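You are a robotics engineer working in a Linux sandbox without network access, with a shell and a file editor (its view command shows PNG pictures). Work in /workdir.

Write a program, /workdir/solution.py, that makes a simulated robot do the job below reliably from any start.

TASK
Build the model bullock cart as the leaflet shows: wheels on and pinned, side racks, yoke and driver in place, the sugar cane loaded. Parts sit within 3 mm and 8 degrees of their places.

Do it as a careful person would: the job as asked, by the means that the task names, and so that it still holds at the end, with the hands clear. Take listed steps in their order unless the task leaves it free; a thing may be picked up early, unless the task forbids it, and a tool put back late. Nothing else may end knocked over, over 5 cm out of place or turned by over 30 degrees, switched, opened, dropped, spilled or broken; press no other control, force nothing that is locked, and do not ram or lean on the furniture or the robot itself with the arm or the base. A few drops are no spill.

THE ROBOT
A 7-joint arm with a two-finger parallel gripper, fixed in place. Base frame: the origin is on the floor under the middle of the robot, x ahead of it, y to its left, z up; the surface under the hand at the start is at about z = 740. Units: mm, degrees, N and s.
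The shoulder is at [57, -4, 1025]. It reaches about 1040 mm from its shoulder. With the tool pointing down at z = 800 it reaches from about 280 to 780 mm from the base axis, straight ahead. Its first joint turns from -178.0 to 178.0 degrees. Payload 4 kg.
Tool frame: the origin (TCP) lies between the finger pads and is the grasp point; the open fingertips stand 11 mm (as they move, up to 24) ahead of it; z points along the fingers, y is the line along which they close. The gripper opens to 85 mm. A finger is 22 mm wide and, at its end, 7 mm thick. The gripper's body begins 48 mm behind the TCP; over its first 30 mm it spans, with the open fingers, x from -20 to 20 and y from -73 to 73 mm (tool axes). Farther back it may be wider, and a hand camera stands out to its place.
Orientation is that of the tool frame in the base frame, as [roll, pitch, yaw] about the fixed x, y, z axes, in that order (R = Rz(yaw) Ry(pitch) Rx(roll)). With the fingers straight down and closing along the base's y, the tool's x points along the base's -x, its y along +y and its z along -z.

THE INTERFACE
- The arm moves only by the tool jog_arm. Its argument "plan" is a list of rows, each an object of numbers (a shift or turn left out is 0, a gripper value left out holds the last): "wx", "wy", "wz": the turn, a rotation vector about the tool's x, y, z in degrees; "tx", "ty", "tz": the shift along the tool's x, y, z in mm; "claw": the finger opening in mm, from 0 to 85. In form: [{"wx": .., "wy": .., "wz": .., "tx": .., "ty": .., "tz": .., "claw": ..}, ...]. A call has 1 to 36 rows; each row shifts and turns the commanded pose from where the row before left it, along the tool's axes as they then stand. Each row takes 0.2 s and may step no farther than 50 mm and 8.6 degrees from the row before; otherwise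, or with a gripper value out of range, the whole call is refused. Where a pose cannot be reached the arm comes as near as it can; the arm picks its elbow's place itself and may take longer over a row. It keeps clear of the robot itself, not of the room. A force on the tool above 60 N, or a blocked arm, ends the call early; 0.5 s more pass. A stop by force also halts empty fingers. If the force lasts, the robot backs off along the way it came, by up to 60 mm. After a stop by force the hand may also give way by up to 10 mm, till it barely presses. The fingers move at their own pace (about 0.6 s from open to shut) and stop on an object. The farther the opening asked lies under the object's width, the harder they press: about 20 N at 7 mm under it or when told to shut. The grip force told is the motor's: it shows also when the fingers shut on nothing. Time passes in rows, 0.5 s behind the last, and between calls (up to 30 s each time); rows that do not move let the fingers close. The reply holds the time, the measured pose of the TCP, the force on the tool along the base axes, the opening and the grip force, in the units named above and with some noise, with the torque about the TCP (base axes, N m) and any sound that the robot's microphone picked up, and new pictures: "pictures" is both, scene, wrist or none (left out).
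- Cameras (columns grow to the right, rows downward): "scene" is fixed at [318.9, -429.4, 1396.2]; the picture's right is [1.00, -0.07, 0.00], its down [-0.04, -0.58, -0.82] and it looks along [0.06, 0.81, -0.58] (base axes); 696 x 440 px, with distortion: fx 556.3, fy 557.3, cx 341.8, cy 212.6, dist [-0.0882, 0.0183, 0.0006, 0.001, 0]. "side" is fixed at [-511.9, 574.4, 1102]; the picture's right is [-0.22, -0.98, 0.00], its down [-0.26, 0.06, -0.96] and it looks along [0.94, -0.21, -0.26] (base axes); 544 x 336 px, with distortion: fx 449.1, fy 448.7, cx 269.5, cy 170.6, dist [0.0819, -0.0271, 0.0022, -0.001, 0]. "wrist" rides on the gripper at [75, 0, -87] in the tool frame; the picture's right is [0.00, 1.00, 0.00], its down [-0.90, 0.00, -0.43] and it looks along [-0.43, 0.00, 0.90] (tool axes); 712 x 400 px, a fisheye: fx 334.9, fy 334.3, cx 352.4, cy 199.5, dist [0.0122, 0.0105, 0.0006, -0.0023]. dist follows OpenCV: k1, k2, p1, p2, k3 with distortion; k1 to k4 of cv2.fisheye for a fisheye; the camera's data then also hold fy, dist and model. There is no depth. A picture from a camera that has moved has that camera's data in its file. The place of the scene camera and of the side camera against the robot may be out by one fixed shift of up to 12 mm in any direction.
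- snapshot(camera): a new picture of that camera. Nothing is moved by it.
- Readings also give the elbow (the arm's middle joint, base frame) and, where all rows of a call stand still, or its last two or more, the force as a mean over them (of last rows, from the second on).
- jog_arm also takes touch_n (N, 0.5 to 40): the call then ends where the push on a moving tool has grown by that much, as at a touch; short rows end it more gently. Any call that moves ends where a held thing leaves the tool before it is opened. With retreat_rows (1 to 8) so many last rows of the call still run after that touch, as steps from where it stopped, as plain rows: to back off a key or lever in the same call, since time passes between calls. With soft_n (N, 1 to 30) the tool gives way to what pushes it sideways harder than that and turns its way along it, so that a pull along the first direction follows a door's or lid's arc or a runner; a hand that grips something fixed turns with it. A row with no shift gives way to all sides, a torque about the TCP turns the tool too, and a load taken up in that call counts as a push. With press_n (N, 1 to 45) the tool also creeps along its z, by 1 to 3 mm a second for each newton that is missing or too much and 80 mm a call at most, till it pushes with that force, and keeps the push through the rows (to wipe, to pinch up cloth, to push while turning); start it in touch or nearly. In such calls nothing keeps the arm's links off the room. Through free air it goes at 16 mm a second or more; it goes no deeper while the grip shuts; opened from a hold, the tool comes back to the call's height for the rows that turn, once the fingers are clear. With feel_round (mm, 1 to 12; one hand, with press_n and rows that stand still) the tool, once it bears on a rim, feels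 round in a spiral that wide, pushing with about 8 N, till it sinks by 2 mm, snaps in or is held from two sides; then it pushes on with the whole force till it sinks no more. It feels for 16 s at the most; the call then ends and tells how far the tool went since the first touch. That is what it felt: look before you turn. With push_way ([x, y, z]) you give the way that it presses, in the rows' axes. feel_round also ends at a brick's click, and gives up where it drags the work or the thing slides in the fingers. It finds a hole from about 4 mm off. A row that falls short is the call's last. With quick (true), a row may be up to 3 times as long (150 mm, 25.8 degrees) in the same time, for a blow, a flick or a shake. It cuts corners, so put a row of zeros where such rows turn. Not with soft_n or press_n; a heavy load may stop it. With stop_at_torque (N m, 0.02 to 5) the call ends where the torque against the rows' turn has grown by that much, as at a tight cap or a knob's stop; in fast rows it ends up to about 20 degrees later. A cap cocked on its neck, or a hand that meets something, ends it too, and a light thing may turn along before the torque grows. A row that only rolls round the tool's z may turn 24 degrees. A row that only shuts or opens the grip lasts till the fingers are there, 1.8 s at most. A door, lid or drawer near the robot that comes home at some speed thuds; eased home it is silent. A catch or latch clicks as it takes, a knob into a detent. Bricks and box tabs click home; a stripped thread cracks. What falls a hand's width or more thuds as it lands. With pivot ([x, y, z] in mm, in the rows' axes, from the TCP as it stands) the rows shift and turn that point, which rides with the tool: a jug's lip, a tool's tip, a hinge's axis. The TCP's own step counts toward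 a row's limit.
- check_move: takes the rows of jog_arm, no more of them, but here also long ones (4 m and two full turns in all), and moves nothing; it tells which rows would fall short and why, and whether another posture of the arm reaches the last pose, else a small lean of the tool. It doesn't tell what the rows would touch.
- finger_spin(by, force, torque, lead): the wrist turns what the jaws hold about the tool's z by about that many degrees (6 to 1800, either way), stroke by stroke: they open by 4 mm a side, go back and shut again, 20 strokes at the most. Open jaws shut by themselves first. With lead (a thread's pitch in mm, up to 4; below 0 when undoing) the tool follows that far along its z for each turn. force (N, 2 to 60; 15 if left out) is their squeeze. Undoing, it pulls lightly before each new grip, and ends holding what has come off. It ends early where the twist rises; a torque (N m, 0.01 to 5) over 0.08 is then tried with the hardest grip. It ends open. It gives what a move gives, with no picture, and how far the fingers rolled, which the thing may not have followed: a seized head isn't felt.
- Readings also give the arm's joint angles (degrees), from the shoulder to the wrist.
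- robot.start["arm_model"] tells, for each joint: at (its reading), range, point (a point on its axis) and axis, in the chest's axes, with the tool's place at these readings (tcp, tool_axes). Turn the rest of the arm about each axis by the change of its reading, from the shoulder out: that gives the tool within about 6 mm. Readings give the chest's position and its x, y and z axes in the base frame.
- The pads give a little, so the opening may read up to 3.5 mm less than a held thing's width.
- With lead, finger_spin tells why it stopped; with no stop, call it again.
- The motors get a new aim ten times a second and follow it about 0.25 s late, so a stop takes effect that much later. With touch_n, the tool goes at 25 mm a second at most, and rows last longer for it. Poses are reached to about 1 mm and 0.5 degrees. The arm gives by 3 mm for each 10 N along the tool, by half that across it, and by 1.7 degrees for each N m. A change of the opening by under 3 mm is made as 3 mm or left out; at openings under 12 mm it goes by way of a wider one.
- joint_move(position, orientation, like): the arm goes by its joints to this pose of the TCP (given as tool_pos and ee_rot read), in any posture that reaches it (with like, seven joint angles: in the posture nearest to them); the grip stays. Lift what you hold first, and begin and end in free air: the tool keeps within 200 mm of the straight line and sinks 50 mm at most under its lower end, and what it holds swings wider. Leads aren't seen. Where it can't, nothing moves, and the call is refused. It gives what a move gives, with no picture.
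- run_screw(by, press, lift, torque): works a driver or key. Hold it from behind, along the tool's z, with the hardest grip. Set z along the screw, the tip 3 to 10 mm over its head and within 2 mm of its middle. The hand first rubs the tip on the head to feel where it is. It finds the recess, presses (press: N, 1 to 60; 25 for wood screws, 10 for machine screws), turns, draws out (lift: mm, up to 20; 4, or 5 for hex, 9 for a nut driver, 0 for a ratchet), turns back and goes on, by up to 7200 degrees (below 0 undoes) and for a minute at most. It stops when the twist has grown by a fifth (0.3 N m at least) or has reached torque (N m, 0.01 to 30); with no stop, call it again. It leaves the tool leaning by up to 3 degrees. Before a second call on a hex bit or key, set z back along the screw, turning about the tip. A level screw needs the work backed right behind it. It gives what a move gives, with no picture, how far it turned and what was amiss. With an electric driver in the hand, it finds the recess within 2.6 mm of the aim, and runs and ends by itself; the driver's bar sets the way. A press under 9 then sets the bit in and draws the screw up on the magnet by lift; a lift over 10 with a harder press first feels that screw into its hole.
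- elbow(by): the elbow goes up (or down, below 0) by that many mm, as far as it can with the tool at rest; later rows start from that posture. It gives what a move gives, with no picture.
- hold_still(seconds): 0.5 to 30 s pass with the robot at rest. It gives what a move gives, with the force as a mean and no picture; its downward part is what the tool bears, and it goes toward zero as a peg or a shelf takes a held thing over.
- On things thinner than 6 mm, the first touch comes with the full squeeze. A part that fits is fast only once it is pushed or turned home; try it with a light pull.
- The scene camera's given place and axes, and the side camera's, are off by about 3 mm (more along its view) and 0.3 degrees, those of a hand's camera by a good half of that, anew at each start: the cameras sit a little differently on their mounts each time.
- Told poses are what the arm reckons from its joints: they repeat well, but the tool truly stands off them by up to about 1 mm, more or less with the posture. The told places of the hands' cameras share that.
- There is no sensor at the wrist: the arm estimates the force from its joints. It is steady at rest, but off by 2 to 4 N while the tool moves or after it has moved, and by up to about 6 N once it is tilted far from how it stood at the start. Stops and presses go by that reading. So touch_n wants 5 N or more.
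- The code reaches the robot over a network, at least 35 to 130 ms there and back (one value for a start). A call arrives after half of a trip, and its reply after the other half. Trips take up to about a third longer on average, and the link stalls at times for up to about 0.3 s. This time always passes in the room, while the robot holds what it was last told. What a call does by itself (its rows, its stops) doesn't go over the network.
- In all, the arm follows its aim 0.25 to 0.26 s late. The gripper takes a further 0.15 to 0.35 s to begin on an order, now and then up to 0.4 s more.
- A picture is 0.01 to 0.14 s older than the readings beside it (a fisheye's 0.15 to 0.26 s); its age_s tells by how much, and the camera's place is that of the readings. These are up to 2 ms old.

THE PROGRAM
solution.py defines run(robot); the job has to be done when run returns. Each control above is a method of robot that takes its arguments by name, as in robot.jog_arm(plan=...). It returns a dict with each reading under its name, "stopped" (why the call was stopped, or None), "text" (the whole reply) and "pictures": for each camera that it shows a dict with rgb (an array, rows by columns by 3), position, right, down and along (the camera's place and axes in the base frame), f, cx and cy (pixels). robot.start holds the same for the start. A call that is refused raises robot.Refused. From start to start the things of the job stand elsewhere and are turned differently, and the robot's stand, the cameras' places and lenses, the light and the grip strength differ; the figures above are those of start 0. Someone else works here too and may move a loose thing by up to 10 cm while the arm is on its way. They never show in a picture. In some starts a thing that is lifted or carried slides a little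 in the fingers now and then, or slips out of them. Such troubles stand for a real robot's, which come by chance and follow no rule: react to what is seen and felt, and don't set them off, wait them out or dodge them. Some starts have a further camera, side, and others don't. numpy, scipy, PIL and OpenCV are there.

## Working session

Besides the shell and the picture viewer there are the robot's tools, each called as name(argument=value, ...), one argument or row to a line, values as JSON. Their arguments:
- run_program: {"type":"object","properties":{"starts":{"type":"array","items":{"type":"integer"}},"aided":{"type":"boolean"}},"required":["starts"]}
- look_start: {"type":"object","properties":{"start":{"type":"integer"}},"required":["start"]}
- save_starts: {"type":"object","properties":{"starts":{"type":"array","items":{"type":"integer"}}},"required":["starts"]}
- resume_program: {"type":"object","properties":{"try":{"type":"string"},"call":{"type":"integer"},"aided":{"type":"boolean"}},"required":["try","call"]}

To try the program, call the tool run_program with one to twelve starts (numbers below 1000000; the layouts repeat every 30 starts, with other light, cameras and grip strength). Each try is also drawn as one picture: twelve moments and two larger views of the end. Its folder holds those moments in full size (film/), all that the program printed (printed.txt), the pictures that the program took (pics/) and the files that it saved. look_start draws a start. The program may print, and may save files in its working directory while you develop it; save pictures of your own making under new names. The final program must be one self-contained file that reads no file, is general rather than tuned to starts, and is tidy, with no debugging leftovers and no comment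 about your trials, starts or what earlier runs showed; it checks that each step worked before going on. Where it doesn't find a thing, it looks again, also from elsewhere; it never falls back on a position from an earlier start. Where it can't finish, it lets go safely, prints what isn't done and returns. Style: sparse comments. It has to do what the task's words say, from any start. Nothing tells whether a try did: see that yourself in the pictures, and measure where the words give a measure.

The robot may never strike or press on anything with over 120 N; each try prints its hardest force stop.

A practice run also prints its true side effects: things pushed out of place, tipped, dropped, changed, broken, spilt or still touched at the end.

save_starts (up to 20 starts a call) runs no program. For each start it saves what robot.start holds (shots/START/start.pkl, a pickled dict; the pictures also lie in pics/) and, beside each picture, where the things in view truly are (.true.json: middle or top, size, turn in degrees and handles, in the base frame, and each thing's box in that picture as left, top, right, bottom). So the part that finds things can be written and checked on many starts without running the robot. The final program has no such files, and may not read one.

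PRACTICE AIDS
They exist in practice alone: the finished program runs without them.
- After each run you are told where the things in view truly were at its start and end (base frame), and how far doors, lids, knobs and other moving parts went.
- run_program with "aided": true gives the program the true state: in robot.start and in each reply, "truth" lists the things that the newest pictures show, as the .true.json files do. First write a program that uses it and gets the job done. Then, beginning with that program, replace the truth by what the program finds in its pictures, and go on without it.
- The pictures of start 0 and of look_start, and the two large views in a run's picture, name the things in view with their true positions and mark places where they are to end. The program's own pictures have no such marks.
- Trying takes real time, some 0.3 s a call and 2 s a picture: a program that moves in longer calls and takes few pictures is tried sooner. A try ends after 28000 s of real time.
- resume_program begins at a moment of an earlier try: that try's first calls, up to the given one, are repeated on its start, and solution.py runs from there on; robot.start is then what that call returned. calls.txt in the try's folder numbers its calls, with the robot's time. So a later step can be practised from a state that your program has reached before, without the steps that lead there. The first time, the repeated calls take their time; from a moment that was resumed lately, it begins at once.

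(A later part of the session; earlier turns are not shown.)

```bash
cd /workdir; cat src/e_plan.py
```

```text
# ---------------------------------------------------------------- planning

SHOULDER = np.array([60.0, 0, 1025])
UPPER_ARM, FOREARM, WRIST = 420.8, 314.4, 309.5
OPEN = 85

Pick = namedtuple("Pick", "cost tool grip opening")
Put = namedtuple("Put", "cost turn drop opening")


def wrist_roll(tool):
    """The last joint's angle with the elbow up, or None where the arm can't take the pose that way."""
    reach = tool[:3, 3] - WRIST * tool[:3, 2] - SHOULDER
    far, reach = norm(reach), unit(reach)
    if not 260 < far < 726:
        return None
    cos = (far ** 2 + FOREARM ** 2 - UPPER_ARM ** 2) / (2 * far * FOREARM)
    forearm = cos * reach + np.sqrt(1 - cos ** 2) * unit(reach * reach[2] - Z)
    hinge = unit(np.cross(forearm, tool[:3, 2]))
    if not 14 < angle(forearm, tool[:3, 2]) < 110 or hinge @ np.cross(Z, reach) < -0.1:
        return None
    return bearing([tool[:3, 0] @ np.cross(tool[:3, 2], hinge), tool[:3, 0] @ hinge])


def strain(tool):
    slope = angle(tool[:3, 2], -Z)
    roll = wrist_roll(tool) if slope < 70 else None
    if roll is None or abs(roll) > 160:
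        return np.inf
    far = norm(tool[:3, 3] - WRIST * tool[:3, 2] - SHOULDER)
    return slope ** 2 / 150 + max(abs(roll) - 110, 0) / 3 + max(far - 700, 0)


def polar(tool, roll=None):
    """Bearing, radius, height, lean and twist of a tool pose; paths are straight in these."""
    offset = tool[:3, 3] - SHOULDER
    local = turn(Z, -bearing(offset)) @ tool
    lean = swing(-Z, local[:3, 2])
    roll = (wrist_roll(tool) or 0) if roll is None else roll
    twist = roll + wrap(bearing((motion(-lean) @ local)[:3, 0]) - roll)
    return np.array([bearing(offset), norm(offset[:2]), tool[2, 3], *lean[3:5], twist])


def unpolar(way):
    heading, radius, height, lean_x, lean_y, twist = way
    return (shift(*SHOULDER[:2], height) @ turn(Z, heading) @ motion([radius, 0, 0, lean_x, lean_y, 0])
            @ turn(Z, twist) @ turn(X, 180))


def pointing(point, lean, twist):
    """The tool at a point, leaning away from the robot."""
    offset = point - SHOULDER
    return unpolar([bearing(offset), norm(offset[:2]), point[2], 0, -lean, twist])


def inward(tool):
    return unit((SHOULDER - tool[:3, 3]) * (1, 1, 0))


def polar_path(stations, stride, degrees):
    path = []
    for a, b in zip(stations, stations[1:]):
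        d = b - a
        run = norm([np.radians(d[0]) * max(a[1], b[1]), d[1], d[2]])
        count = int(max(run / stride, (norm(d[3:5]) + abs(d[5]) + abs(d[0])) / degrees)) + 1
        path += [unpolar(a + d * (k + 1) / count) for k in range(count)]
    return path


def clearance(bulk, pose, bodies):
    gap = min(AMPLE, lowest(bulk, pose) - TABLE)
    for body in bodies:
        if norm(body.at - pose[:3, 3]) < body.shape.size + bulk.size:
            relative = inv(pose) @ body.pose
            gap = min(gap, bulk.gap(carry(relative, body.shape.cloud)), body.shape.gap(carry(inv(relative), bulk.corners)))
    return gap


def tightness(bulk, poses, bodies):
    """What it costs to pass close by things; infinite where one would be touched."""
    gap = AMPLE
    for pose in poses:
        gap = min(gap, clearance(bulk, pose, bodies))
        if gap < 0.4:
            return np.inf
    return 25 / gap


def backed(tool, distances=(0, 7, 16, 28, 42, 60)):
    return [tool @ shift(z=-d) for d in distances]


def by_strain(tools):
    costs = [strain(tool) for tool in tools]
    return [(costs[k], k) for k in np.argsort(costs) if costs[k] < np.inf]


def plan_pick(part, grip, bodies, limit=np.inf, like=None):
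    tools, best = part.pose @ np.array(TURNS[part.kind]) @ grip.pose, None
    tools = tools if like is None else tools[turned(like, tools) < 20]
    for cost, k in by_strain(tools):
        if cost + 7 >= limit:
            break
        lift = max(1 - clearance(hand(grip.width), tools[k], bodies), 0)
        tool = moved(tools[k], Z * lift)
        tries = sum(alike(tool, tried, 10, 10) for tried in part.tried)
        if lift > 2 or tries > 2 or strain(tool @ shift(z=-30)) == np.inf:
            continue
        cost += 5 * lift + 30 * max(tries - 1, 0)
        for slack in (16, 9, 5):
            extra = tightness(hand(grip.width + slack), backed(tool), bodies)
            if cost + extra + 50 / slack < limit and tightness(hand(grip.width), [tool], bodies) < np.inf:
                limit = cost + extra + 50 / slack
                best = Pick(limit, tool, grip, min(grip.width + slack, OPEN))
            if extra < 50 / slack:
                break
    return best


def way_in(seat, pose):
    """Poses from home back along the seat's way, and up from there."""
    poses = [moved(pose, -seat.way * d) for d in np.linspace(0, seat.entry + 6, 2 + int(seat.entry / 8))]
    return poses + [moved(poses[-1], Z * d) for d in (15, 35, 60)]


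def plan_put(seat, hold, width, bodies, limit=np.inf):
    if seat.sideways and abs(hold[1, 2]) < 0.9:  # a wheel goes on only when held by its rim
        return None
    turns, best = TURNS[seat.kind], None
    tools = seat.pose @ np.array(turns) @ inv(hold)
    for cost, k in by_strain(tools):
        for drop in seat.drops:
            if cost + 5 * drop + 10 >= limit:
                break
            tool = moved(tools[k], -seat.way * drop)
            poses = way_in(seat, tool)
            total = cost + 5 * drop + tightness(hand(width), poses, bodies)
            for slack in (12, 6) if total < limit and strain(poses[-4]) < np.inf else ():
                extra = 50 / slack + tightness(hand(width + slack), backed(tool), bodies)
                if total + extra < limit:
                    limit = total + extra
                    best = Put(limit, turns[k], drop, width + slack)
    return best


def plan_grip(part, bodies, put_cost=lambda grip, limit: 0):
    """The cheapest pick, given what it would cost to put the part down from each grip."""
    best, limit = None, np.inf
    for grip in sorted(GRIPS[part.kind], key=lambda g: g.cost):
        pick = plan_pick(part, grip, bodies, limit - grip.cost)
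        total = pick.cost + grip.cost + put_cost(grip, limit - pick.cost - grip.cost) if pick else np.inf
        if total < limit:
            best, limit = pick._replace(cost=total), total
    return best


def plan_mount(part, seat, bodies):
    def put_cost(grip, limit):
        put = plan_put(seat, inv(grip.pose), grip.width, bodies, limit)
        return put.cost if put else np.inf

    return plan_grip(part, bodies, put_cost)


def blockers(seat, bodies):
    """What is in the way of a part going to its seat."""
    return [b for b in bodies if (b.shape.rests or seat.sideways and b.kind != "cart") and not b.seat and min(
        SHAPES[seat.kind].gap(carry(inv(pose) @ b.pose, b.shape.cloud)) for pose in way_in(seat, seat.pose)) < 6]


def serving_cost(seats, cart_pose, bodies):
    """What it costs to serve the seats from plain grips, with the cart at this pose and no loose part in the way."""
    fixed, total = [Body("cart", cart_pose)] + [b for b in bodies if b.kind in ("board", "leaflet")], 0
    for seat in (seat.on(cart_pose) for seat in seats):
        cost = np.inf
        for grip in GRIPS[seat.kind] if not blockers(seat, fixed) else ():
            put = grip.cost < 30 and plan_put(seat, inv(grip.pose), grip.width, fixed, cost)
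            cost = put.cost if put else cost
        total += cost
    return total


def holds_on(part, bodies):
    """How a part could be held, cheapest first: rows of cost, pose in the tool frame and width."""
    picks = [plan_pick(part, grip, bodies) for grip in GRIPS[part.kind]]
    return sorted(((p.cost + p.grip.cost, inv(p.grip.pose), p.grip.width) for p in picks if p), key=lambda h: h[0])


def spots(kind, holds, bodies):
    """Boards and free places on them where a part can be set down from one of these holds, the best first."""
    shape = SHAPES[kind]
    boards = sorted((b for b in bodies if b.kind == "board"), key=lambda b: sum(norm(o.at - b.at) < 170 for o in bodies))
    for lay, board, (x, y) in product(LAYS[kind], boards, ((0, 0), (0, -70), (0, 70), (-60, -70), (60, -70))):
        options = []
        for yaw in range(0, 360, 45):
            spot = Seat(kind, shift(x, y, 20 - lowest(shape, lay)) @ turn(Z, yaw) @ lay, -Z, 4, drops=(0, 5))
            placed, least = spot.on(board.pose), np.inf
            room = clearance(shape, moved(placed.pose, Z * 20), [b for b in bodies if b is not board])
            for cost, hold, width in holds if room > 15 and not blockers(placed, bodies) else ():
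                put = plan_put(placed, hold, width, bodies, least - cost)
                least = cost + put.cost if put else least
            options += [(least, spot)] if least < np.inf else []
        yield from ((board, spot) for _, spot in sorted(options, key=lambda option: option[0]))


def plan_regrip(kind, holds, seats, bodies, stops):
    """The first of so many places to set a part down at, after the last of which it can be mounted."""
    for board, spot in islice(spots(kind, holds, bodies), 60 if stops == 1 else 12):
        part = Body(kind, rested(kind, board.pose @ spot.pose, 44))
        if not seats or (any(plan_mount(part, seat, bodies) for seat in seats) if stops == 1
                         else plan_regrip(kind, holds_on(part, bodies), seats, bodies, stops - 1)):
            return board, spot
    return None


def tipped(path, sign):
    """The path with the hand leaning to one side between its ends."""
    return [tool @ turn(X, sign * 3.5 * min(k + 1, len(path) - 1 - k, 8)) for k, tool in enumerate(path)]


def plan_route(start, roll, goal, loads, bodies, rolls=False):
    """Poses that take the tool to the goal: straight if that is near, or else over the top of everything.

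    A load that `rolls` is carried aslant, so that it would fall flat and stay within reach.
    """
    def gap(tool):
        return min(clearance(bulk, tool @ hold, bodies) for bulk, hold in loads)

    def raised(way, inward):
        way = way - (0, inward, 0, 0, 0, 0)
        way[2] = max(way[2], height)
        while way[1] > 380 and wrist_roll(unpolar(way)) is None:
            way *= (1, 0.98, 1, 0.97, 0.97, 1)
        return way

    a, b = polar(start, roll), polar(goal)
    wanted = min(12, gap(start), gap(goal)) - 1
    tops = [carry(o.pose, o.shape.corners)[:, 2].max() for o in bodies if o.kind != "leaflet"]
    between = [unpolar(a + (b - a) * t) for t in np.linspace(0, 1, 7)]
    hang = max(tool[2, 3] - lowest(bulk, tool @ hold) for tool in between for bulk, hold in loads)
    options = [[a, b]] if alike(start, goal, 130, 35) else []
    for extra, inward in ((0, 0), (0, 50), (40, 0), (40, 110), (100, 60), (100, 180)):
        height = max(tops + [TABLE + 90]) + 22 + hang + extra
        ends = [raised(a, 0), raised(a, inward), raised(b, inward), raised(b, 0)]
        options += [[a, *ends, b], [a, *ends[1:3], b]][:2 if inward else 1]
    best, widest = None, 0
    for stations in options:
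        stations = [s for k, s in enumerate(stations) if not k or abs(s - stations[k - 1]).max() > 0.01]
        path = polar_path(stations, *((24, 5) if len(loads) > 1 else (40, 8)))
        least = min([gap(tool) for tool in path], default=AMPLE)
        if least >= wanted:
            aslant = [tipped(path, sign) for sign in SIDES if rolls and len(stations) > 2]
            aslant = [p for p in aslant if all(strain(tool) < np.inf and gap(tool) >= wanted for tool in p)]
            return min(aslant, key=lambda p: max(map(strain, p)), default=path)
        if least > widest:
            best, widest = path, least
    if best is None:
        raise Trouble("there is no free way for the hand")
    return best


# ---------------------------------------------------------------- the arm

class Arm:
    def __init__(self, robot):
        self.robot = robot
        self.note(robot.start)

    def note(self, reply):
        self.pose = shift(*reply["tool_pos"])
        self.pose[:3, :3] = Rotation.from_euler("xyz", reply["ee_rot"], degrees=True).as_matrix()
        self.opening, self.roll = reply["gripper_width"], reply["joint angles"][6]
        dbg_reply(reply)
        return reply

    def jog(self, rows, **options):
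        return self.note(self.robot.jog_arm(plan=rows, **options))

    def follow(self, poses, **options):
        """Runs through the poses; returns the reason if it was stopped."""
        steps = [inv(a) @ b for a, b in zip([self.pose] + poses, poses)]
        rows = [dict(zip(("tx", "ty", "tz", "wx", "wy", "wz"), map(float, [*s[:3, 3], *rotvec(s)]))) for s in steps]
        for k in range(0, len(rows), 36):
            stopped = self.jog(rows[k:k + 36], **options)["stopped"]
            if stopped:
                return stopped
        return None

    def line(self, goal, stride=25, **options):
        step = np.r_[goal[:3, 3] - self.pose[:3, 3], rotvec(goal @ inv(self.pose))]
        count = int(max(norm(step[:3]) / stride, norm(step[3:]) / 6)) + 1
        return self.follow([nudge(self.pose, step * (k + 1) / count) for k in range(count)], **options)

    def off(self, goal):
        return norm(goal[:3, 3] - self.pose[:3, 3])

    def settle(self, goal, within=0.35):
        for _ in range(4):
            if self.off(goal) > within or turned(self.pose, goal) > 0.5:
                self.line(goal)

    def claw(self, opening):
        self.jog([{"claw": float(opening)}, {}])

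    def unfold(self, tool):
        """Goes to a high pose with the elbow up, whatever the posture was."""
        heading, *_, twist = polar(tool)
        self.note(self.robot.joint_move(
            position=tool[:3, 3].tolist(), like=[float(heading), 25, 0, 80, 0, 70, float(twist)],
            orientation=Rotation.from_matrix(tool[:3, :3]).as_euler("xyz", degrees=True).tolist()))
```

```bash
cd /workdir; sed -n 1,330p src/f_task.py
```

```text
# ---------------------------------------------------------------- the job

PECKS = [np.zeros(2)] + [radius * np.array([np.cos(t), np.sin(t)]) for radius, count in ((0.8, 6), (1.5, 11), (2.3, 15))
                         for t in np.arange(count) * 2 * np.pi / count]
TOLERANCE, PEG_TOLERANCE, TILT_TOLERANCE = 2.5, 4.0, 7.0
WHEEL_LIFT = 14.0


class Builder:
    def __init__(self, robot):
        self.robot, self.arm, self.world, self.camera = robot, Arm(robot), World(), Camera()
        self.held = self.hold = self.width = self.seeming = self.marks = self.shades = None
        self.heading, self.tries_in_grip, self.facing_forward = 0, 0, False

    # ------------------------------------------------------------ moving and looking

    def loads(self):
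        return [(hand(round(self.arm.opening)), UPRIGHT)] + ([(self.held.shape, self.hold)] if self.held else [])

    def roomy(self, tool):
        bodies = self.world.besides(self.held)
        return strain(tool) < np.inf and all(clearance(bulk, tool @ hold, bodies) > 8 for bulk, hold in self.loads())

    def check_hold(self):
        if self.held and self.arm.opening < self.width - 5:
            part, self.held = self.held, None
            self.world.bodies.remove(part)
            raise Trouble(f"the {part.kind} slipped out of the fingers")

    def go(self, goal):
        arm = self.arm
        rolls = self.held and self.held.kind == "wheel" and abs(self.hold[1, 2]) > 0.9
        stopped = arm.follow(plan_route(arm.pose, arm.roll, goal, self.loads(), self.world.besides(self.held), rolls))
        self.check_hold()
        if not stopped and arm.off(goal) > 3:
            arm.settle(goal, 2)
        if stopped or arm.off(goal) > 8:
            raise Trouble(stopped or "the arm fell short")

    def look(self):
        picture = self.arm.jog([{}, {}], pictures="wrist")["pictures"]["wrist"]
        self.check_hold()
        if self.held:
            self.held.pose = self.arm.pose @ self.hold
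        view = View(self.camera, picture, self.arm.pose, self.arm.opening)
        dbg_view(self, view)
        return view

    def look_from(self, tools):
        """A picture from the first of these poses that has room, in a list."""
        for tool in tools:
            if self.roomy(tool):
                self.go(tool)
                return [self.look()]
        return []

    def in_sight(self, thing, tool):
        """The share of a thing that nothing hides from the camera at this tool pose."""
        eye = (tool @ self.camera.mount)[:3, 3]
        to = carry(thing.pose, thing.shape.dots[:60, :3]) - eye
        placed = [(b.shape.solids, b.pose) for b in self.world.besides(thing, self.held)]
        return np.mean(cast(placed + [(fingers(round(self.arm.opening)), tool)], eye, unit(to))[0] > norm(to, axis=1) - 2)

    def look_around(self, thing, tool):
        """Two pictures of a thing from behind a tool pose, one of them from the side."""
        side = 1 if (self.arm.pose[:3, 3] - tool[:3, 3]) @ tool[:3, 1] > 0 else -1
        views = []
        for asides in ((60 * side, -60 * side, 35 * side, -35 * side), (0,)):
            tools = [moved(tool @ shift(0, aside, -back), inward(tool) * pull + Z * up)
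                     for up, pull in ((0, 0), (0, 30), (35, 30), (35, 70), (80, 110))
                     for back in (80, 105, 60) for aside in asides]
            views += self.look_from(t for t in tools if self.in_sight(thing, t) > 0.5) or self.look_from(tools)
        if not views:
            raise Trouble("there is no room to look from")
        return views

    def vantage(self, thing, unlike=None):
        """The tool pose at a thing from behind which it shows best."""
        def worth(tool):
            back = tool @ shift(z=-90)
            if unlike is not None and turned(tool, unlike) < 60:
                return 0
            return self.roomy(back) and (2 + self.in_sight(thing, back) - angle(tool[:3, 2], -Z) / 150
                                         - abs(polar(tool)[5] - self.arm.roll) / 900)

        return max((pointing(thing.at, lean, twist) for lean in (45, 30, 15, 0) for twist in range(-135, 136, 45)), key=worth)

    def survey(self, heading, radius=525, twist=90, asides=(-40, -20, 0, 20, 40)):
        views = []
        for aside in sorted(asides, reverse=bool(polar(self.arm.pose)[0] > heading)):
            views += self.look_from(unpolar([heading + aside, radius - pull, height, 0, 0, twist]) @ turn(Y, 18)
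                                    for pull in (0, 60) for height in ((970, 1080) if self.held else (1080,)))
        if not views:
            raise Trouble("there is no room to look from")
        return views

    def prepare(self):
        scene = self.robot.start["pictures"]["scene"]
        eye, sight = np.array(scene["position"]), np.array(scene["along"])
        self.heading = bearing(eye + sight * (TABLE - eye[2]) / sight[2] - SHOULDER)
        self.arm.claw(OPEN)
        try:
            self.arm.unfold(unpolar([self.heading - 40, 450, 1100, 0, 0, 90]))
        except self.robot.Refused:
            self.arm.line(moved(self.arm.pose, Z * max(1080 - self.arm.pose[2, 3], 0)))
        views = self.survey(self.heading)
        calibrate(self.camera, views)
        self.world.discover(views)
        self.search(set(STOCK))

    def search(self, kinds):
        """Surveys the table from ever new places while one of these things is missing."""
        for radius, twist, aside in ((490, -90, 0), (580, 90, 10), (420, 90, -10), (560, -90, -10)):
            if not kinds & set(self.world.missing()):
                return
            if self.world.all("cart"):
                self.heading = bearing(self.world.cart.at - SHOULDER)
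            views = self.survey(self.heading + aside, radius, twist)
            self.world.review(views)
            self.world.discover(views)

    def examine(self, part, tool):
        """Finds a thing from behind a tool pose, or else from another side."""
        for again in (False, True):
            views = self.look_around(part, self.vantage(part, tool) if again else tool)
            self.world.review(views, part)
            if self.world.locate(part, views):
                return views
        self.world.forget(part)
        self.world.discover(views)
        raise Trouble(f"the {part.kind} isn't where it was")

    # ------------------------------------------------------------ taking a part

    def take(self, part, seat):
        """Picks a part up in a grip from which it can go to the seat, whose pose is in the base frame."""
        pick = plan_mount(part, seat, self.world.besides(part))
        for _ in range(3):
            if not pick:
                raise Trouble(f"no grip suits the {part.kind}")
            planned, before = pick, part.pose
            part.tried.append(pick.tool)
            views = self.examine(part, pick.tool)
            others = self.world.besides(part)
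            pick = plan_pick(part, pick.grip, others, like=pick.tool)
            if not pick and alike(before, part.pose, 3, 6):
                tool = part.pose @ inv(before) @ planned.tool
                pick = clearance(hand(planned.opening), tool, others) > -1 and planned._replace(tool=tool)
            pick = pick or plan_mount(part, seat, others)
            if pick and alike(planned.tool, pick.tool, 25, 25):
                break
        else:
            raise Trouble(f"the {part.kind} doesn't stay in one place")
        dbg_pick(part, pick)
        self.reach(pick)
        view = self.look()
        before = part.pose
        for v in views + [view]:
            v.explain(others)
        fit = self.world.fit(part.kind, part.pose, views + [view], others)
        dbg_fit("preclose", Body(part.kind, fit.pose), fit, views + [view])
        if self.world.gone([part], [view]) or not sound(part.kind, fit) or norm((fit.pose - before)[:3, 3]) > 3.5:
            raise Trouble(f"the {part.kind} isn't between the fingers")
        part.pose = fit.pose
        self.close(part, pick.grip)
        self.withdraw()
        self.track(self.look())

    def reach(self, pick):
        arm = self.arm
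        arm.claw(pick.opening)
        self.go(pick.tool @ shift(z=-30))
        arm.settle(pick.tool @ shift(z=-30), 0.6)
        if arm.line(pick.tool, 3, touch_n=8):
            dbg("  reach touched %.1f short" % arm.off(pick.tool))
            if arm.off(pick.tool) > 3:
                raise Trouble("the fingers met something")
            arm.line(arm.pose @ shift(z=-1.5))
        else:
            arm.settle(pick.tool, 0.6)

    def close(self, part, grip):
        """Shuts the fingers, which centre the part and square it to themselves."""
        arm = self.arm
        arm.claw(0)
        dbg("  closed", arm.opening)
        if abs(arm.opening - grip.width) > 4:
            raise Trouble(f"the fingers didn't close on the {part.kind}")
        meant, seen = inv(grip.pose), inv(arm.pose) @ part.pose
        if part.kind in ROUND:
            seen = frame(seen[:3, 3], seen[:3, 2] * np.sign(seen[:3, 2] @ meant[:3, 2]), meant[:3, 0])
        else:
            seen = min(seen @ np.array(TURNS[part.kind]), key=lambda pose: turned(meant, pose))
        step = np.r_[(seen - meant)[:3, 3], rotvec(seen @ inv(meant))]
        dbg("  off grip", step)
        self.held, self.hold, self.width = part, nudge(meant, step * (1, 0, 1, 0, 1, 0)), arm.opening
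        part.seat, part.doubted, part.tried, self.tries_in_grip = None, False, [], 0
        view = self.look()
        seen = Body(part.kind, part.pose)
        outline = refine(seen, [view], self.world.besides(part), [1, 1, 1, 1.5, 1.5, 1.5], (5, 3, 2, 2))
        self.seeming, self.marks = inv(view.tool) @ seen.pose, view.visible_dots(seen, self.world.besides(part))
        self.shades = view.shades(seen.pose, self.marks)
        dbg("  seeming", view.n, "%.2f" % outline, np.r_[(self.seeming - self.hold)[:3, 3], rotvec(self.seeming @ inv(self.hold))])

    def withdraw(self):
        """Draws the held part off the axle if it is on one, and lifts it."""
        arm, part = self.arm, self.held
        part.pose = arm.pose @ self.hold
        for seat in SEATS[:2] if part.kind == "wheel" else ():
            offset, _ = self.world.error(part, seat)
            left = seat.entry + offset @ seat.way
            if norm(offset[1:]) < 8 and 0 < left < seat.entry + 10:
                arm.line(moved(arm.pose, -seat.on(self.world.cart.pose).way * (left + 6)), 3)
        arm.line(moved(arm.pose, Z * 30), 5)
        self.check_hold()

    def track(self, view):
        """Notices whether the held part has slid or swung, by comparing with how it seemed when it was gripped."""
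        part, others, tool = self.held, self.world.besides(self.held), view.tool
        pads = tool @ shift(z=fingertip(self.width) - 10)
        down = unit(-Z + tool[:3, 1] * tool[2, 1])
        axes = frame(pads[:3, 3], down, np.cross(tool[:3, 1], down))
        view.explain(others)
        anchor = inv(axes) @ tool @ self.seeming
        lever = carry(anchor, part.shape.dots[:, :3])[:, 0].mean()
        swings = (0, -8 * np.sign(lever), -20 * np.sign(lever)) if abs(lever) > 7 else (0,)
        fits = []
        for slid, swung in product((0, 2, 5, 8, 12), swings):
            body = Body(part.kind, axes @ motion([0, 0, slid, 0, swung, 0]) @ anchor)
            spread = [0.1, 0.1, 3 if slid else 0.1, 0.2, 5 if swung else 0.2, 0.2]
            outline = refine(body, [view], others, spread, (4, 3, 2, 2), axes)
            seen, suit, _ = view.weigh(part.shape, body.pose[None], 1200)[:, 0]
            likeness = view.shades(body.pose, self.marks) @ self.shades
            fits.append((outline + suit / (seen + 0.02) + likeness / 2 - 0.07 * (bool(slid) + bool(swung)), body.pose))
        score, pose = max(fits, key=lambda f: f[0])
        change = inv(tool) @ pose @ inv(self.seeming)
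        dbg_track(self, view, fits, pose)
        if score > 1.05 and norm(carry(change @ self.hold - self.hold, part.shape.corners), axis=1).max() > 1.5:
            self.hold, self.seeming = change @ self.hold, change @ self.seeming
            part.pose = tool @ self.hold
            dbg("  SLID")

    # ------------------------------------------------------------ putting a part down

    def home(self, seat, put):
        return moved(seat.pose @ put.turn @ inv(self.hold), -seat.way * put.drop)

    def poised(self, seat, put, gap):
        return moved(self.home(seat, put), -seat.way * (seat.entry - put.drop + gap))

    def plan_put(self, seat):
        put = plan_put(seat, self.hold, round(self.width), self.world.besides(self.held))
        if not put or blockers(seat, self.world.besides(self.held)):
            raise Blocked(f"the way for the {seat.kind} isn't free")
        return put

    def line_up(self, seat, base):
        """Brings the held part to just before a seat on the base body, looking at both as it comes."""
        for _ in range(4):
            put, before = self.plan_put(seat.on(base.pose)), base.pose
            ready = self.poised(seat.on(base.pose), put, 6)
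            vantage = self.vantage(Body(seat.kind, seat.on(base.pose).pose)) @ shift(z=-45)
            views = self.look_from(moved(tool, Z * up + inward(tool) * pull)
                                   for tool in ((vantage, ready) if angle(ready[:3, 2], -Z) > 25 else (ready, vantage))
                                   for pull in (0, 20, 50, 90) for up in (60, 85, 40, 120))
            if not views:
                raise Trouble("there is no room to look from")
            self.track(views[0])
            self.world.review(views, base, self.held)
            if not self.world.locate(base, views):
                raise Trouble(f"the {base.kind} isn't where it was")
            if not alike(base.pose, before, 10, 5):
                continue
            put, before = self.plan_put(seat.on(base.pose)), base.pose
            self.go(self.poised(seat.on(base.pose), put, 6))
            views.append(self.look())
            self.track(views[1])
            if self.world.gone([base], views[1:]):
                self.world.locate(base, views[1:])
            elif self.world.locate(base, views) and norm((base.pose - before)[:3, 3]) < 5:
                dbg_put(self, seat, put)
                return put
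            self.arm.line(moved(self.arm.pose, Z * 30))
        raise Trouble(f"the {base.kind} doesn't stay in one place")

    def drop_in(self, seat, put):
        """Lowers the held part into its hole, trying round about where it meets the rim."""
        arm = self.arm
        for peck in PECKS:
            aside = np.r_[peck, 0]
            arm.settle(moved(self.poised(seat, put, 3), aside), 0.3)
            home = moved(self.home(seat, put), aside)
            touched = arm.line(moved(home, -Z * (0 if put.drop else 1.5)), 1.2, touch_n=seat.push)
            self.check_hold()
            left = arm.pose[2, 3] - home[2, 3]
            dbg("  peck", peck, "left %.1f" % left, (arm.pose - home)[:2, 3], bool(touched))
            if left < max(2.5, 0.45 * (seat.entry - put.drop)):
                arm.line(moved(arm.pose, Z * (0.8 if touched else 0)))
                return
            arm.line(moved(arm.pose, Z * (seat.entry - put.drop + 3 - left)), 4)
        raise Blocked(f"the {seat.kind} doesn't go in")

    def axle_height(self, ready):
        """Touches the held wheel down on the table; returns the tool's height that sets the bore level with the axle."""
        arm = self.arm
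        arm.line(ready, 4)
        touched = arm.line(moved(ready, -Z * (WHEEL_LIFT + 6)), 1.2, touch_n=6)
        self.check_hold()
        height = arm.pose[2, 3] + WHEEL_LIFT if touched else ready[2, 3]
        dbg("  touch-down %.1f" % (height - ready[2, 3]), bool(touched))
        arm.line(moved(ready, Z * (height - ready[2, 3])), 4)
        return height

    def push_wheel(self, seat, distance):
        """Moves the held wheel along the axle; returns how far the light cart gave way."""
        arm, cart = self.arm, self.world.cart
        before, start = seat.on(cart.pose), arm.pose
        way = unit(before.way * (1, 1, 0))
        arm.line(moved(start, way * distance), 2 if distance > 10 else 1.2, touch_n=seat.push)
        if not self.world.locate(cart, [self.look()]):
            arm.line(start, 3)
            raise Trouble("the cart isn't where it was")
        gained = (arm.pose - start - seat.on(cart.pose).pose + before.pose)[:3, 3] @ way
        dbg("  push %.1f gained %.1f" % (distance, gained), (seat.on(cart.pose).pose - before.pose)[:3, 3])
        return distance - gained

    def slide_on(self, seat, put):
        arm, cart = self.arm, self.world.cart
        for aside, up in ((0, 0), (1.3, 0), (-1.3, 0), (0, -1), (0, 1)):
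            placed = seat.on(cart.pose)
```

```bash
cd /workdir; sed -n 331,600p src/f_task.py; cat dev/x_upset.py; cat dev/p.sh; cat dev/ed.py
```

```text
            height = self.axle_height(self.poised(placed, put, 6))
            ready = moved(self.poised(placed, put, 2), cart.pose[:3, 1] * aside)
            arm.settle(moved(ready, Z * (height + up - ready[2, 3])), 0.3)
            lost = self.push_wheel(seat, 7)
            if lost < 1.7:
                left = seat.entry - 5 + lost
                for _ in range(3):
                    left = self.push_wheel(seat, left + 0.5) - 0.5
                    if left < 1.3:
                        break
                return
            arm.line(moved(arm.pose, -placed.way * (13 - lost)), 3)
            self.track(self.look())
        raise Blocked("the wheel doesn't go onto the axle")

    def open_and_leave(self, opening):
        arm = self.arm
        arm.claw(opening)
        arm.line(arm.pose @ shift(z=-35), 7)
        for _ in range(3):
            if clearance(hand(OPEN), arm.pose, self.world.bodies) < 10:
                arm.line(moved(arm.pose, Z * 25))
        arm.claw(OPEN)

    def let_go(self, opening):
        part, self.held = self.held, None
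        part.pose = self.arm.pose @ self.hold
        self.open_and_leave(opening)
        return part

    def mount(self, seat):
        cart = self.world.cart
        self.tries_in_grip += 1
        put = self.line_up(seat, cart)
        if seat.kind == "wheel":
            self.slide_on(seat, put)
        else:
            self.drop_in(seat.on(cart.pose), put)
        part = self.let_go(put.opening)
        part.pose = seat.on(cart.pose).pose
        self.verify(part, seat)

    def verify(self, part, seat):
        part.seat = None
        self.world.locate(self.world.cart, self.examine(part, self.vantage(part)))
        if not self.seated(part, seat):
            raise Trouble(f"the {part.kind} doesn't sit right")
        part.seat = seat

    def seated(self, part, seat):
        offset, tilt = self.world.error(part, seat)
        dbg("  seated?", part.kind, offset, "%.1f" % tilt)
        depth = offset @ seat.way
        aside = norm(offset - depth * seat.way)
        return abs(depth) < TOLERANCE and aside < (TOLERANCE if seat.kind == "cane" else PEG_TOLERANCE) and tilt < TILT_TOLERANCE

    def spot_for(self, part):
        """A board and a free place on it, which the part can be brought to and go on from."""
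        others, cart = self.world.besides(part), self.world.cart.pose
        holds = [(0, self.hold, round(self.width))] if self.held else holds_on(part, others)
        seats = [s.on(cart) for s in self.open_seats() if s.kind == part.kind and serving_cost([s], cart, others) < np.inf]
        for stops in (1, 2):
            found = plan_regrip(part.kind, holds, seats, others, stops)
            if found:
                return found
        part.tried.clear()
        raise Trouble(f"the {part.kind} can't be set aside")

    def set_aside(self, part):
        """Sets a part down on a board, to have it out of the way or to take it in another grip."""
        board, spot = self.spot_for(part)
        dbg("ASIDE", part.kind, spot.pose[2, :3], spot.pose[:3, 3])
        if not self.held:
            self.take(part, spot.on(board.pose))
        put = self.line_up(spot, board)
        if self.arm.line(moved(self.home(spot.on(board.pose), put), -Z * (0 if put.drop else 4)), 1.2, touch_n=spot.push):
            self.arm.line(moved(self.arm.pose, Z * 1))
        self.check_hold()
        self.let_go(put.opening)

    def draw_cart(self, seats):
        """Draws the cart by its deck to a place where these seats can be served."""
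        def meets(body, by):
            gaps = [clearance(cart.shape, moved(cart.pose, by * share + 5 * Z), [body]) for share in (0, 0.5, 1)]
            return min(gaps[1:]) < min(gaps[0] - 0.5, 2)

        arm, world, cart = self.arm, self.world, self.world.cart
        self.examine(cart, self.vantage(Body("cart", moved(cart.pose, Z * 78))))
        others = [b for b in world.besides(cart) if not b.seat]
        pick, options = plan_grip(cart, others), []
        for distance, heading in product((25, 45, 80) if pick else (), range(0, 360, 30)):
            by = turn(Z, heading)[:3, 0] * distance
            met = [b for b in others if meets(b, by)]
            if strain(moved(pick.tool, by)) < np.inf and all(b.shape.rests for b in met):
                options.append((serving_cost(seats, moved(cart.pose, by), others) + distance + 100 * len(met), by, met))
        cost, by, met = min(options, key=lambda option: option[0], default=(np.inf, None, None))
        if cost == np.inf:
            raise Trouble("the cart stands where it can't be built on")
        if met:
            return self.set_aside(met[0])
        dbg("DRAW", by)
        self.reach(pick)
        arm.claw(0)
        arm.line(moved(arm.pose, by), 5, touch_n=15)
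        world.put(cart, moved(cart.pose, (arm.pose - pick.tool)[:3, 3] * (1, 1, 0)))
        return self.open_and_leave(OPEN)

    # ------------------------------------------------------------ the driver's facing

    def gaze_error(self, doll):
        """By how much the doll has to be turned to look ahead."""
        ahead, marks = bearing(-self.world.cart.pose[:3, 1]), []
        head = doll.at + Z * 18.5
        for asides in ((45, -45), (130, -130), (85, -85, 180)):
            for aside in asides:
                views = self.look_from(
                    shift(*head) @ turn(Z, ahead + aside * scale) @ turn(Y, lean) @ turn(X, 180) @ shift(25, 0, -back)
                    for scale in (1, 1.3) for lean in (15, 5, -10) for back in (35, 50, 70))
                for view in views:
                    seen = Body(doll.kind, doll.pose)
                    refine(seen, views, self.world.besides(doll), [1, 1, 0.3, 0.3, 0.3, 0.1], (4, 2, 2))
                    marks.append(eye_marks(seen, view))
            facing, plain = gaze(marks) if marks else (0, 0)
            dbg("  gaze", wrap(ahead - facing), "%.2f" % plain)
            if plain > (0.2 if len(marks) < 3 else 0.1):
                return wrap(ahead - facing)
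        raise Trouble("the driver's face can't be made out")

    def face_forward(self):
        arm, doll = self.arm, self.world.all("driver")[0]
        seat, grip = doll.seat, GRIPS["driver"][0]
        for _ in range(4):
            by = self.gaze_error(doll)
            if abs(by) < 3.5:
                self.facing_forward = True
                return
            self.verify(doll, seat)
            self.reach(Pick(0, pointing(doll.at + Z * grip.pose[2, 3], 0, -by / 2), grip, grip.width + 10))
            arm.claw(0)
            count = int(abs(by) / 8) + 1
            arm.follow([nudge(arm.pose, [0, 0, 0, 0, 0, by * (k + 1) / count]) for k in range(count)])
            self.open_and_leave(grip.width + 10)
        raise Trouble("the driver doesn't face forward")

    # ------------------------------------------------------------ the steps

    def open_seats(self):
        return [seat for seat in SEATS if not any(b.seat is seat for b in self.world.bodies)]

    def fill(self, seats):
        """Does the next thing needed to get a part into one of these seats, which take the same kind."""
        world, kind = self.world, seats[0].kind
        self.search({"cart", kind})
        parts = [b for b in world.all(kind) if not b.seat]
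        if not parts or not world.all("cart"):
            raise Trouble(f"no {kind} can be found")
        options, in_the_way = [], []
        for part, seat in product([self.held] if self.held else parts, seats):
            placed, others = seat.on(world.cart.pose), world.besides(part)
            if not self.held and not part.doubted and norm(world.error(part, seat)[0]) < 6:
                part.doubted = True
                return self.verify(part, seat)
            in_the_way += blockers(placed, others)
            plan = not blockers(placed, others) and (
                plan_put(placed, self.hold, round(self.width), others) if self.held
                else plan_mount(part, placed, others))
            options += [(plan.cost, part, seat)] if plan else []
        if self.held and (not options or self.tries_in_grip > 1):
            return self.set_aside(self.held)
        if not options and serving_cost(seats, world.cart.pose, world.bodies) == np.inf:
            return self.draw_cart(seats)
        if not options:
            part = (in_the_way or parts)[0]
            self.examine(part, self.vantage(part))
            part.doubted, doubted = True, part.doubted
            return self.set_aside(part) if doubted else None
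        _, part, seat = min(options, key=lambda option: option[0])
        if not self.held:
            self.take(part, seat.on(world.cart.pose))
        return self.mount(seat)

    def inspect(self):
        """Looks the finished model over; a part that doesn't show plainly in its place gets a closer look."""
        world = self.world
        middle = carry(world.cart.pose, np.array([[0, -60, 120.0]]))[0]
        views = [v for twist in (90, -90) for v in self.look_from(
            pointing(middle, lean, twist) @ shift(z=-back) for lean in (0, 15) for back in (70, 110))]
        if not views or not world.locate(world.cart, views):
            raise Trouble("the cart isn't where it was")
        for part in [b for b in world.bodies if b.seat]:
            for view in views:
                view.explain(world.besides(part))
            fit = world.fit(part.kind, part.pose, views, world.besides(part))
            dbg_fit("final", Body(part.kind, fit.pose), fit, views)
            if not (sound(part.kind, fit) and self.seated(Body(part.kind, fit.pose), part.seat)):
                self.verify(part, part.seat)

    def advance(self):
        """Does the next step; true once all is done."""
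        seats = self.open_seats()
        if self.held and self.held.kind != seats[0].kind:
            self.set_aside(self.held)
        elif seats and seats[0].kind != "cane":
            self.facing_forward &= seats[0].kind != "driver"
            self.fill([s for s in seats if s.kind == seats[0].kind])
        elif not self.facing_forward:
            self.face_forward()
        elif seats:
            self.fill(seats)
        else:
            self.inspect()
            return True
        return False

    def get_clear(self):
        if self.held:
            self.withdraw()
        elif self.arm.opening < OPEN - 5:
            self.open_and_leave(self.arm.opening + 8)

    def recover(self):
        self.get_clear()
        views = self.survey(polar(self.arm.pose)[0], np.clip(polar(self.arm.pose)[1], 420, 560), asides=(-15, 0, 15))
        self.world.review(views, self.held)
        self.world.discover(views)

    def build(self):
        """Works through the steps; returns what stopped it, if anything did."""
        step, troubles = self.prepare, []
        for _ in range(70):
            try:
                if step():
                    return None
                step = self.advance
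            except (Trouble, self.robot.Refused) as trouble:
                print("Trying again:", trouble)
                troubles.append(str(trouble))
                if troubles[-5:] == [str(trouble)] * 5 or len(troubles) > 24:
                    break
                step = self.recover if self.world.all("cart") else self.prepare
                step = self.get_clear if isinstance(trouble, Blocked) else step
        return troubles[-1] if troubles else "too many steps"

    def finish(self):
        """Lays down what is still held, and lifts the hand clear."""
        with suppress(Trouble, self.robot.Refused):
            if self.held:
                self.set_aside(self.held)
        with suppress(Trouble, self.robot.Refused):
            if self.held:
                self.arm.line(moved(self.arm.pose, Z * (TABLE - self.arm.pose[2, 3])), 5, touch_n=6)
                self.let_go(self.width + 12)
            self.get_clear()
            self.go(unpolar([polar(self.arm.pose)[0], 420, 1080, 0, 0, np.clip(self.arm.roll, -90, 90)]))


def run(robot):
    builder = Builder(robot)
    trouble = builder.build()
    builder.finish()
    if trouble:
        print(f"Not done ({trouble}); still to fit:", ", ".join(s.kind for s in builder.open_seats()) or "nothing")
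    else:
        print("The cart is built.")
_mount=Builder.mount; UPSET=set()
def _upset(self,seat):
    kind=seat.kind
    if kind not in ('rack','yoke') or kind in UPSET: return _mount(self,seat)
    UPSET.add(kind); part=self.held; O=self.world.besides(part); r=np.random.default_rng(int(self.world.cart.at[0]))
    for k in range(3000):
        tilt=turn(Y,25) if kind=='rack' else turn(X,62)
        pose=self.world.cart.pose@shift(r.uniform(90,260),r.uniform(-200,60),0)@turn(Z,r.uniform(0,360))@tilt
        pose[2,3]+=TABLE+60-lowest(part.shape,pose)
        tool=pose@inv(self.hold)
        if strain(tool)<60 and min(clearance(SHAPES['wheel'],shift(*pose[:2,3],TABLE+h),[o for o in O if o.kind!='board']) for h in (35,50))>15:
            while clearance(hand(50),tool,O)>6 and clearance(part.shape,tool@self.hold,O)>4: tool=moved(tool,-Z)
            if strain(tool@shift(z=-40))<99 and clearance(hand(50),tool,O)>4: break
    dbg('UPSET',kind,k,(tool@self.hold)[:3,3])
    self.go(tool@shift(z=-40)); self.arm.line(tool,5); self.let_go(50); self.world.bodies.remove(part)
    raise Trouble('upset')
Builder.mount=_upset
#!/bin/bash
# p.sh RUN [all]
f=/workdir/runs/$1/dbg.txt; [ -f $f ] || f=/workdir/runs/$1/printed.txt
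if [ "$2" = all ]; then cut -c1-150 $f; else grep -vE "^(found|locate|final|preclose)|track [0-9]+ k 0|closed|off grip" $f | cut -c1-130; fi
def edit(p,*pairs):
    p='/workdir/'+p; s=open(p).read()
    for a,b in pairs:
        assert s.count(a)==1,(s.count(a),a)
        s=s.replace(a,b)
    open(p,'w').write(s)
def between(p,a,b,new):
    p='/workdir/'+p; s=open(p).read(); assert s.count(a)==1,(s.count(a),a); i=s.index(a); j=s.index(b,i+len(a)); open(p,'w').write(s[:i]+new+s[j:])
```

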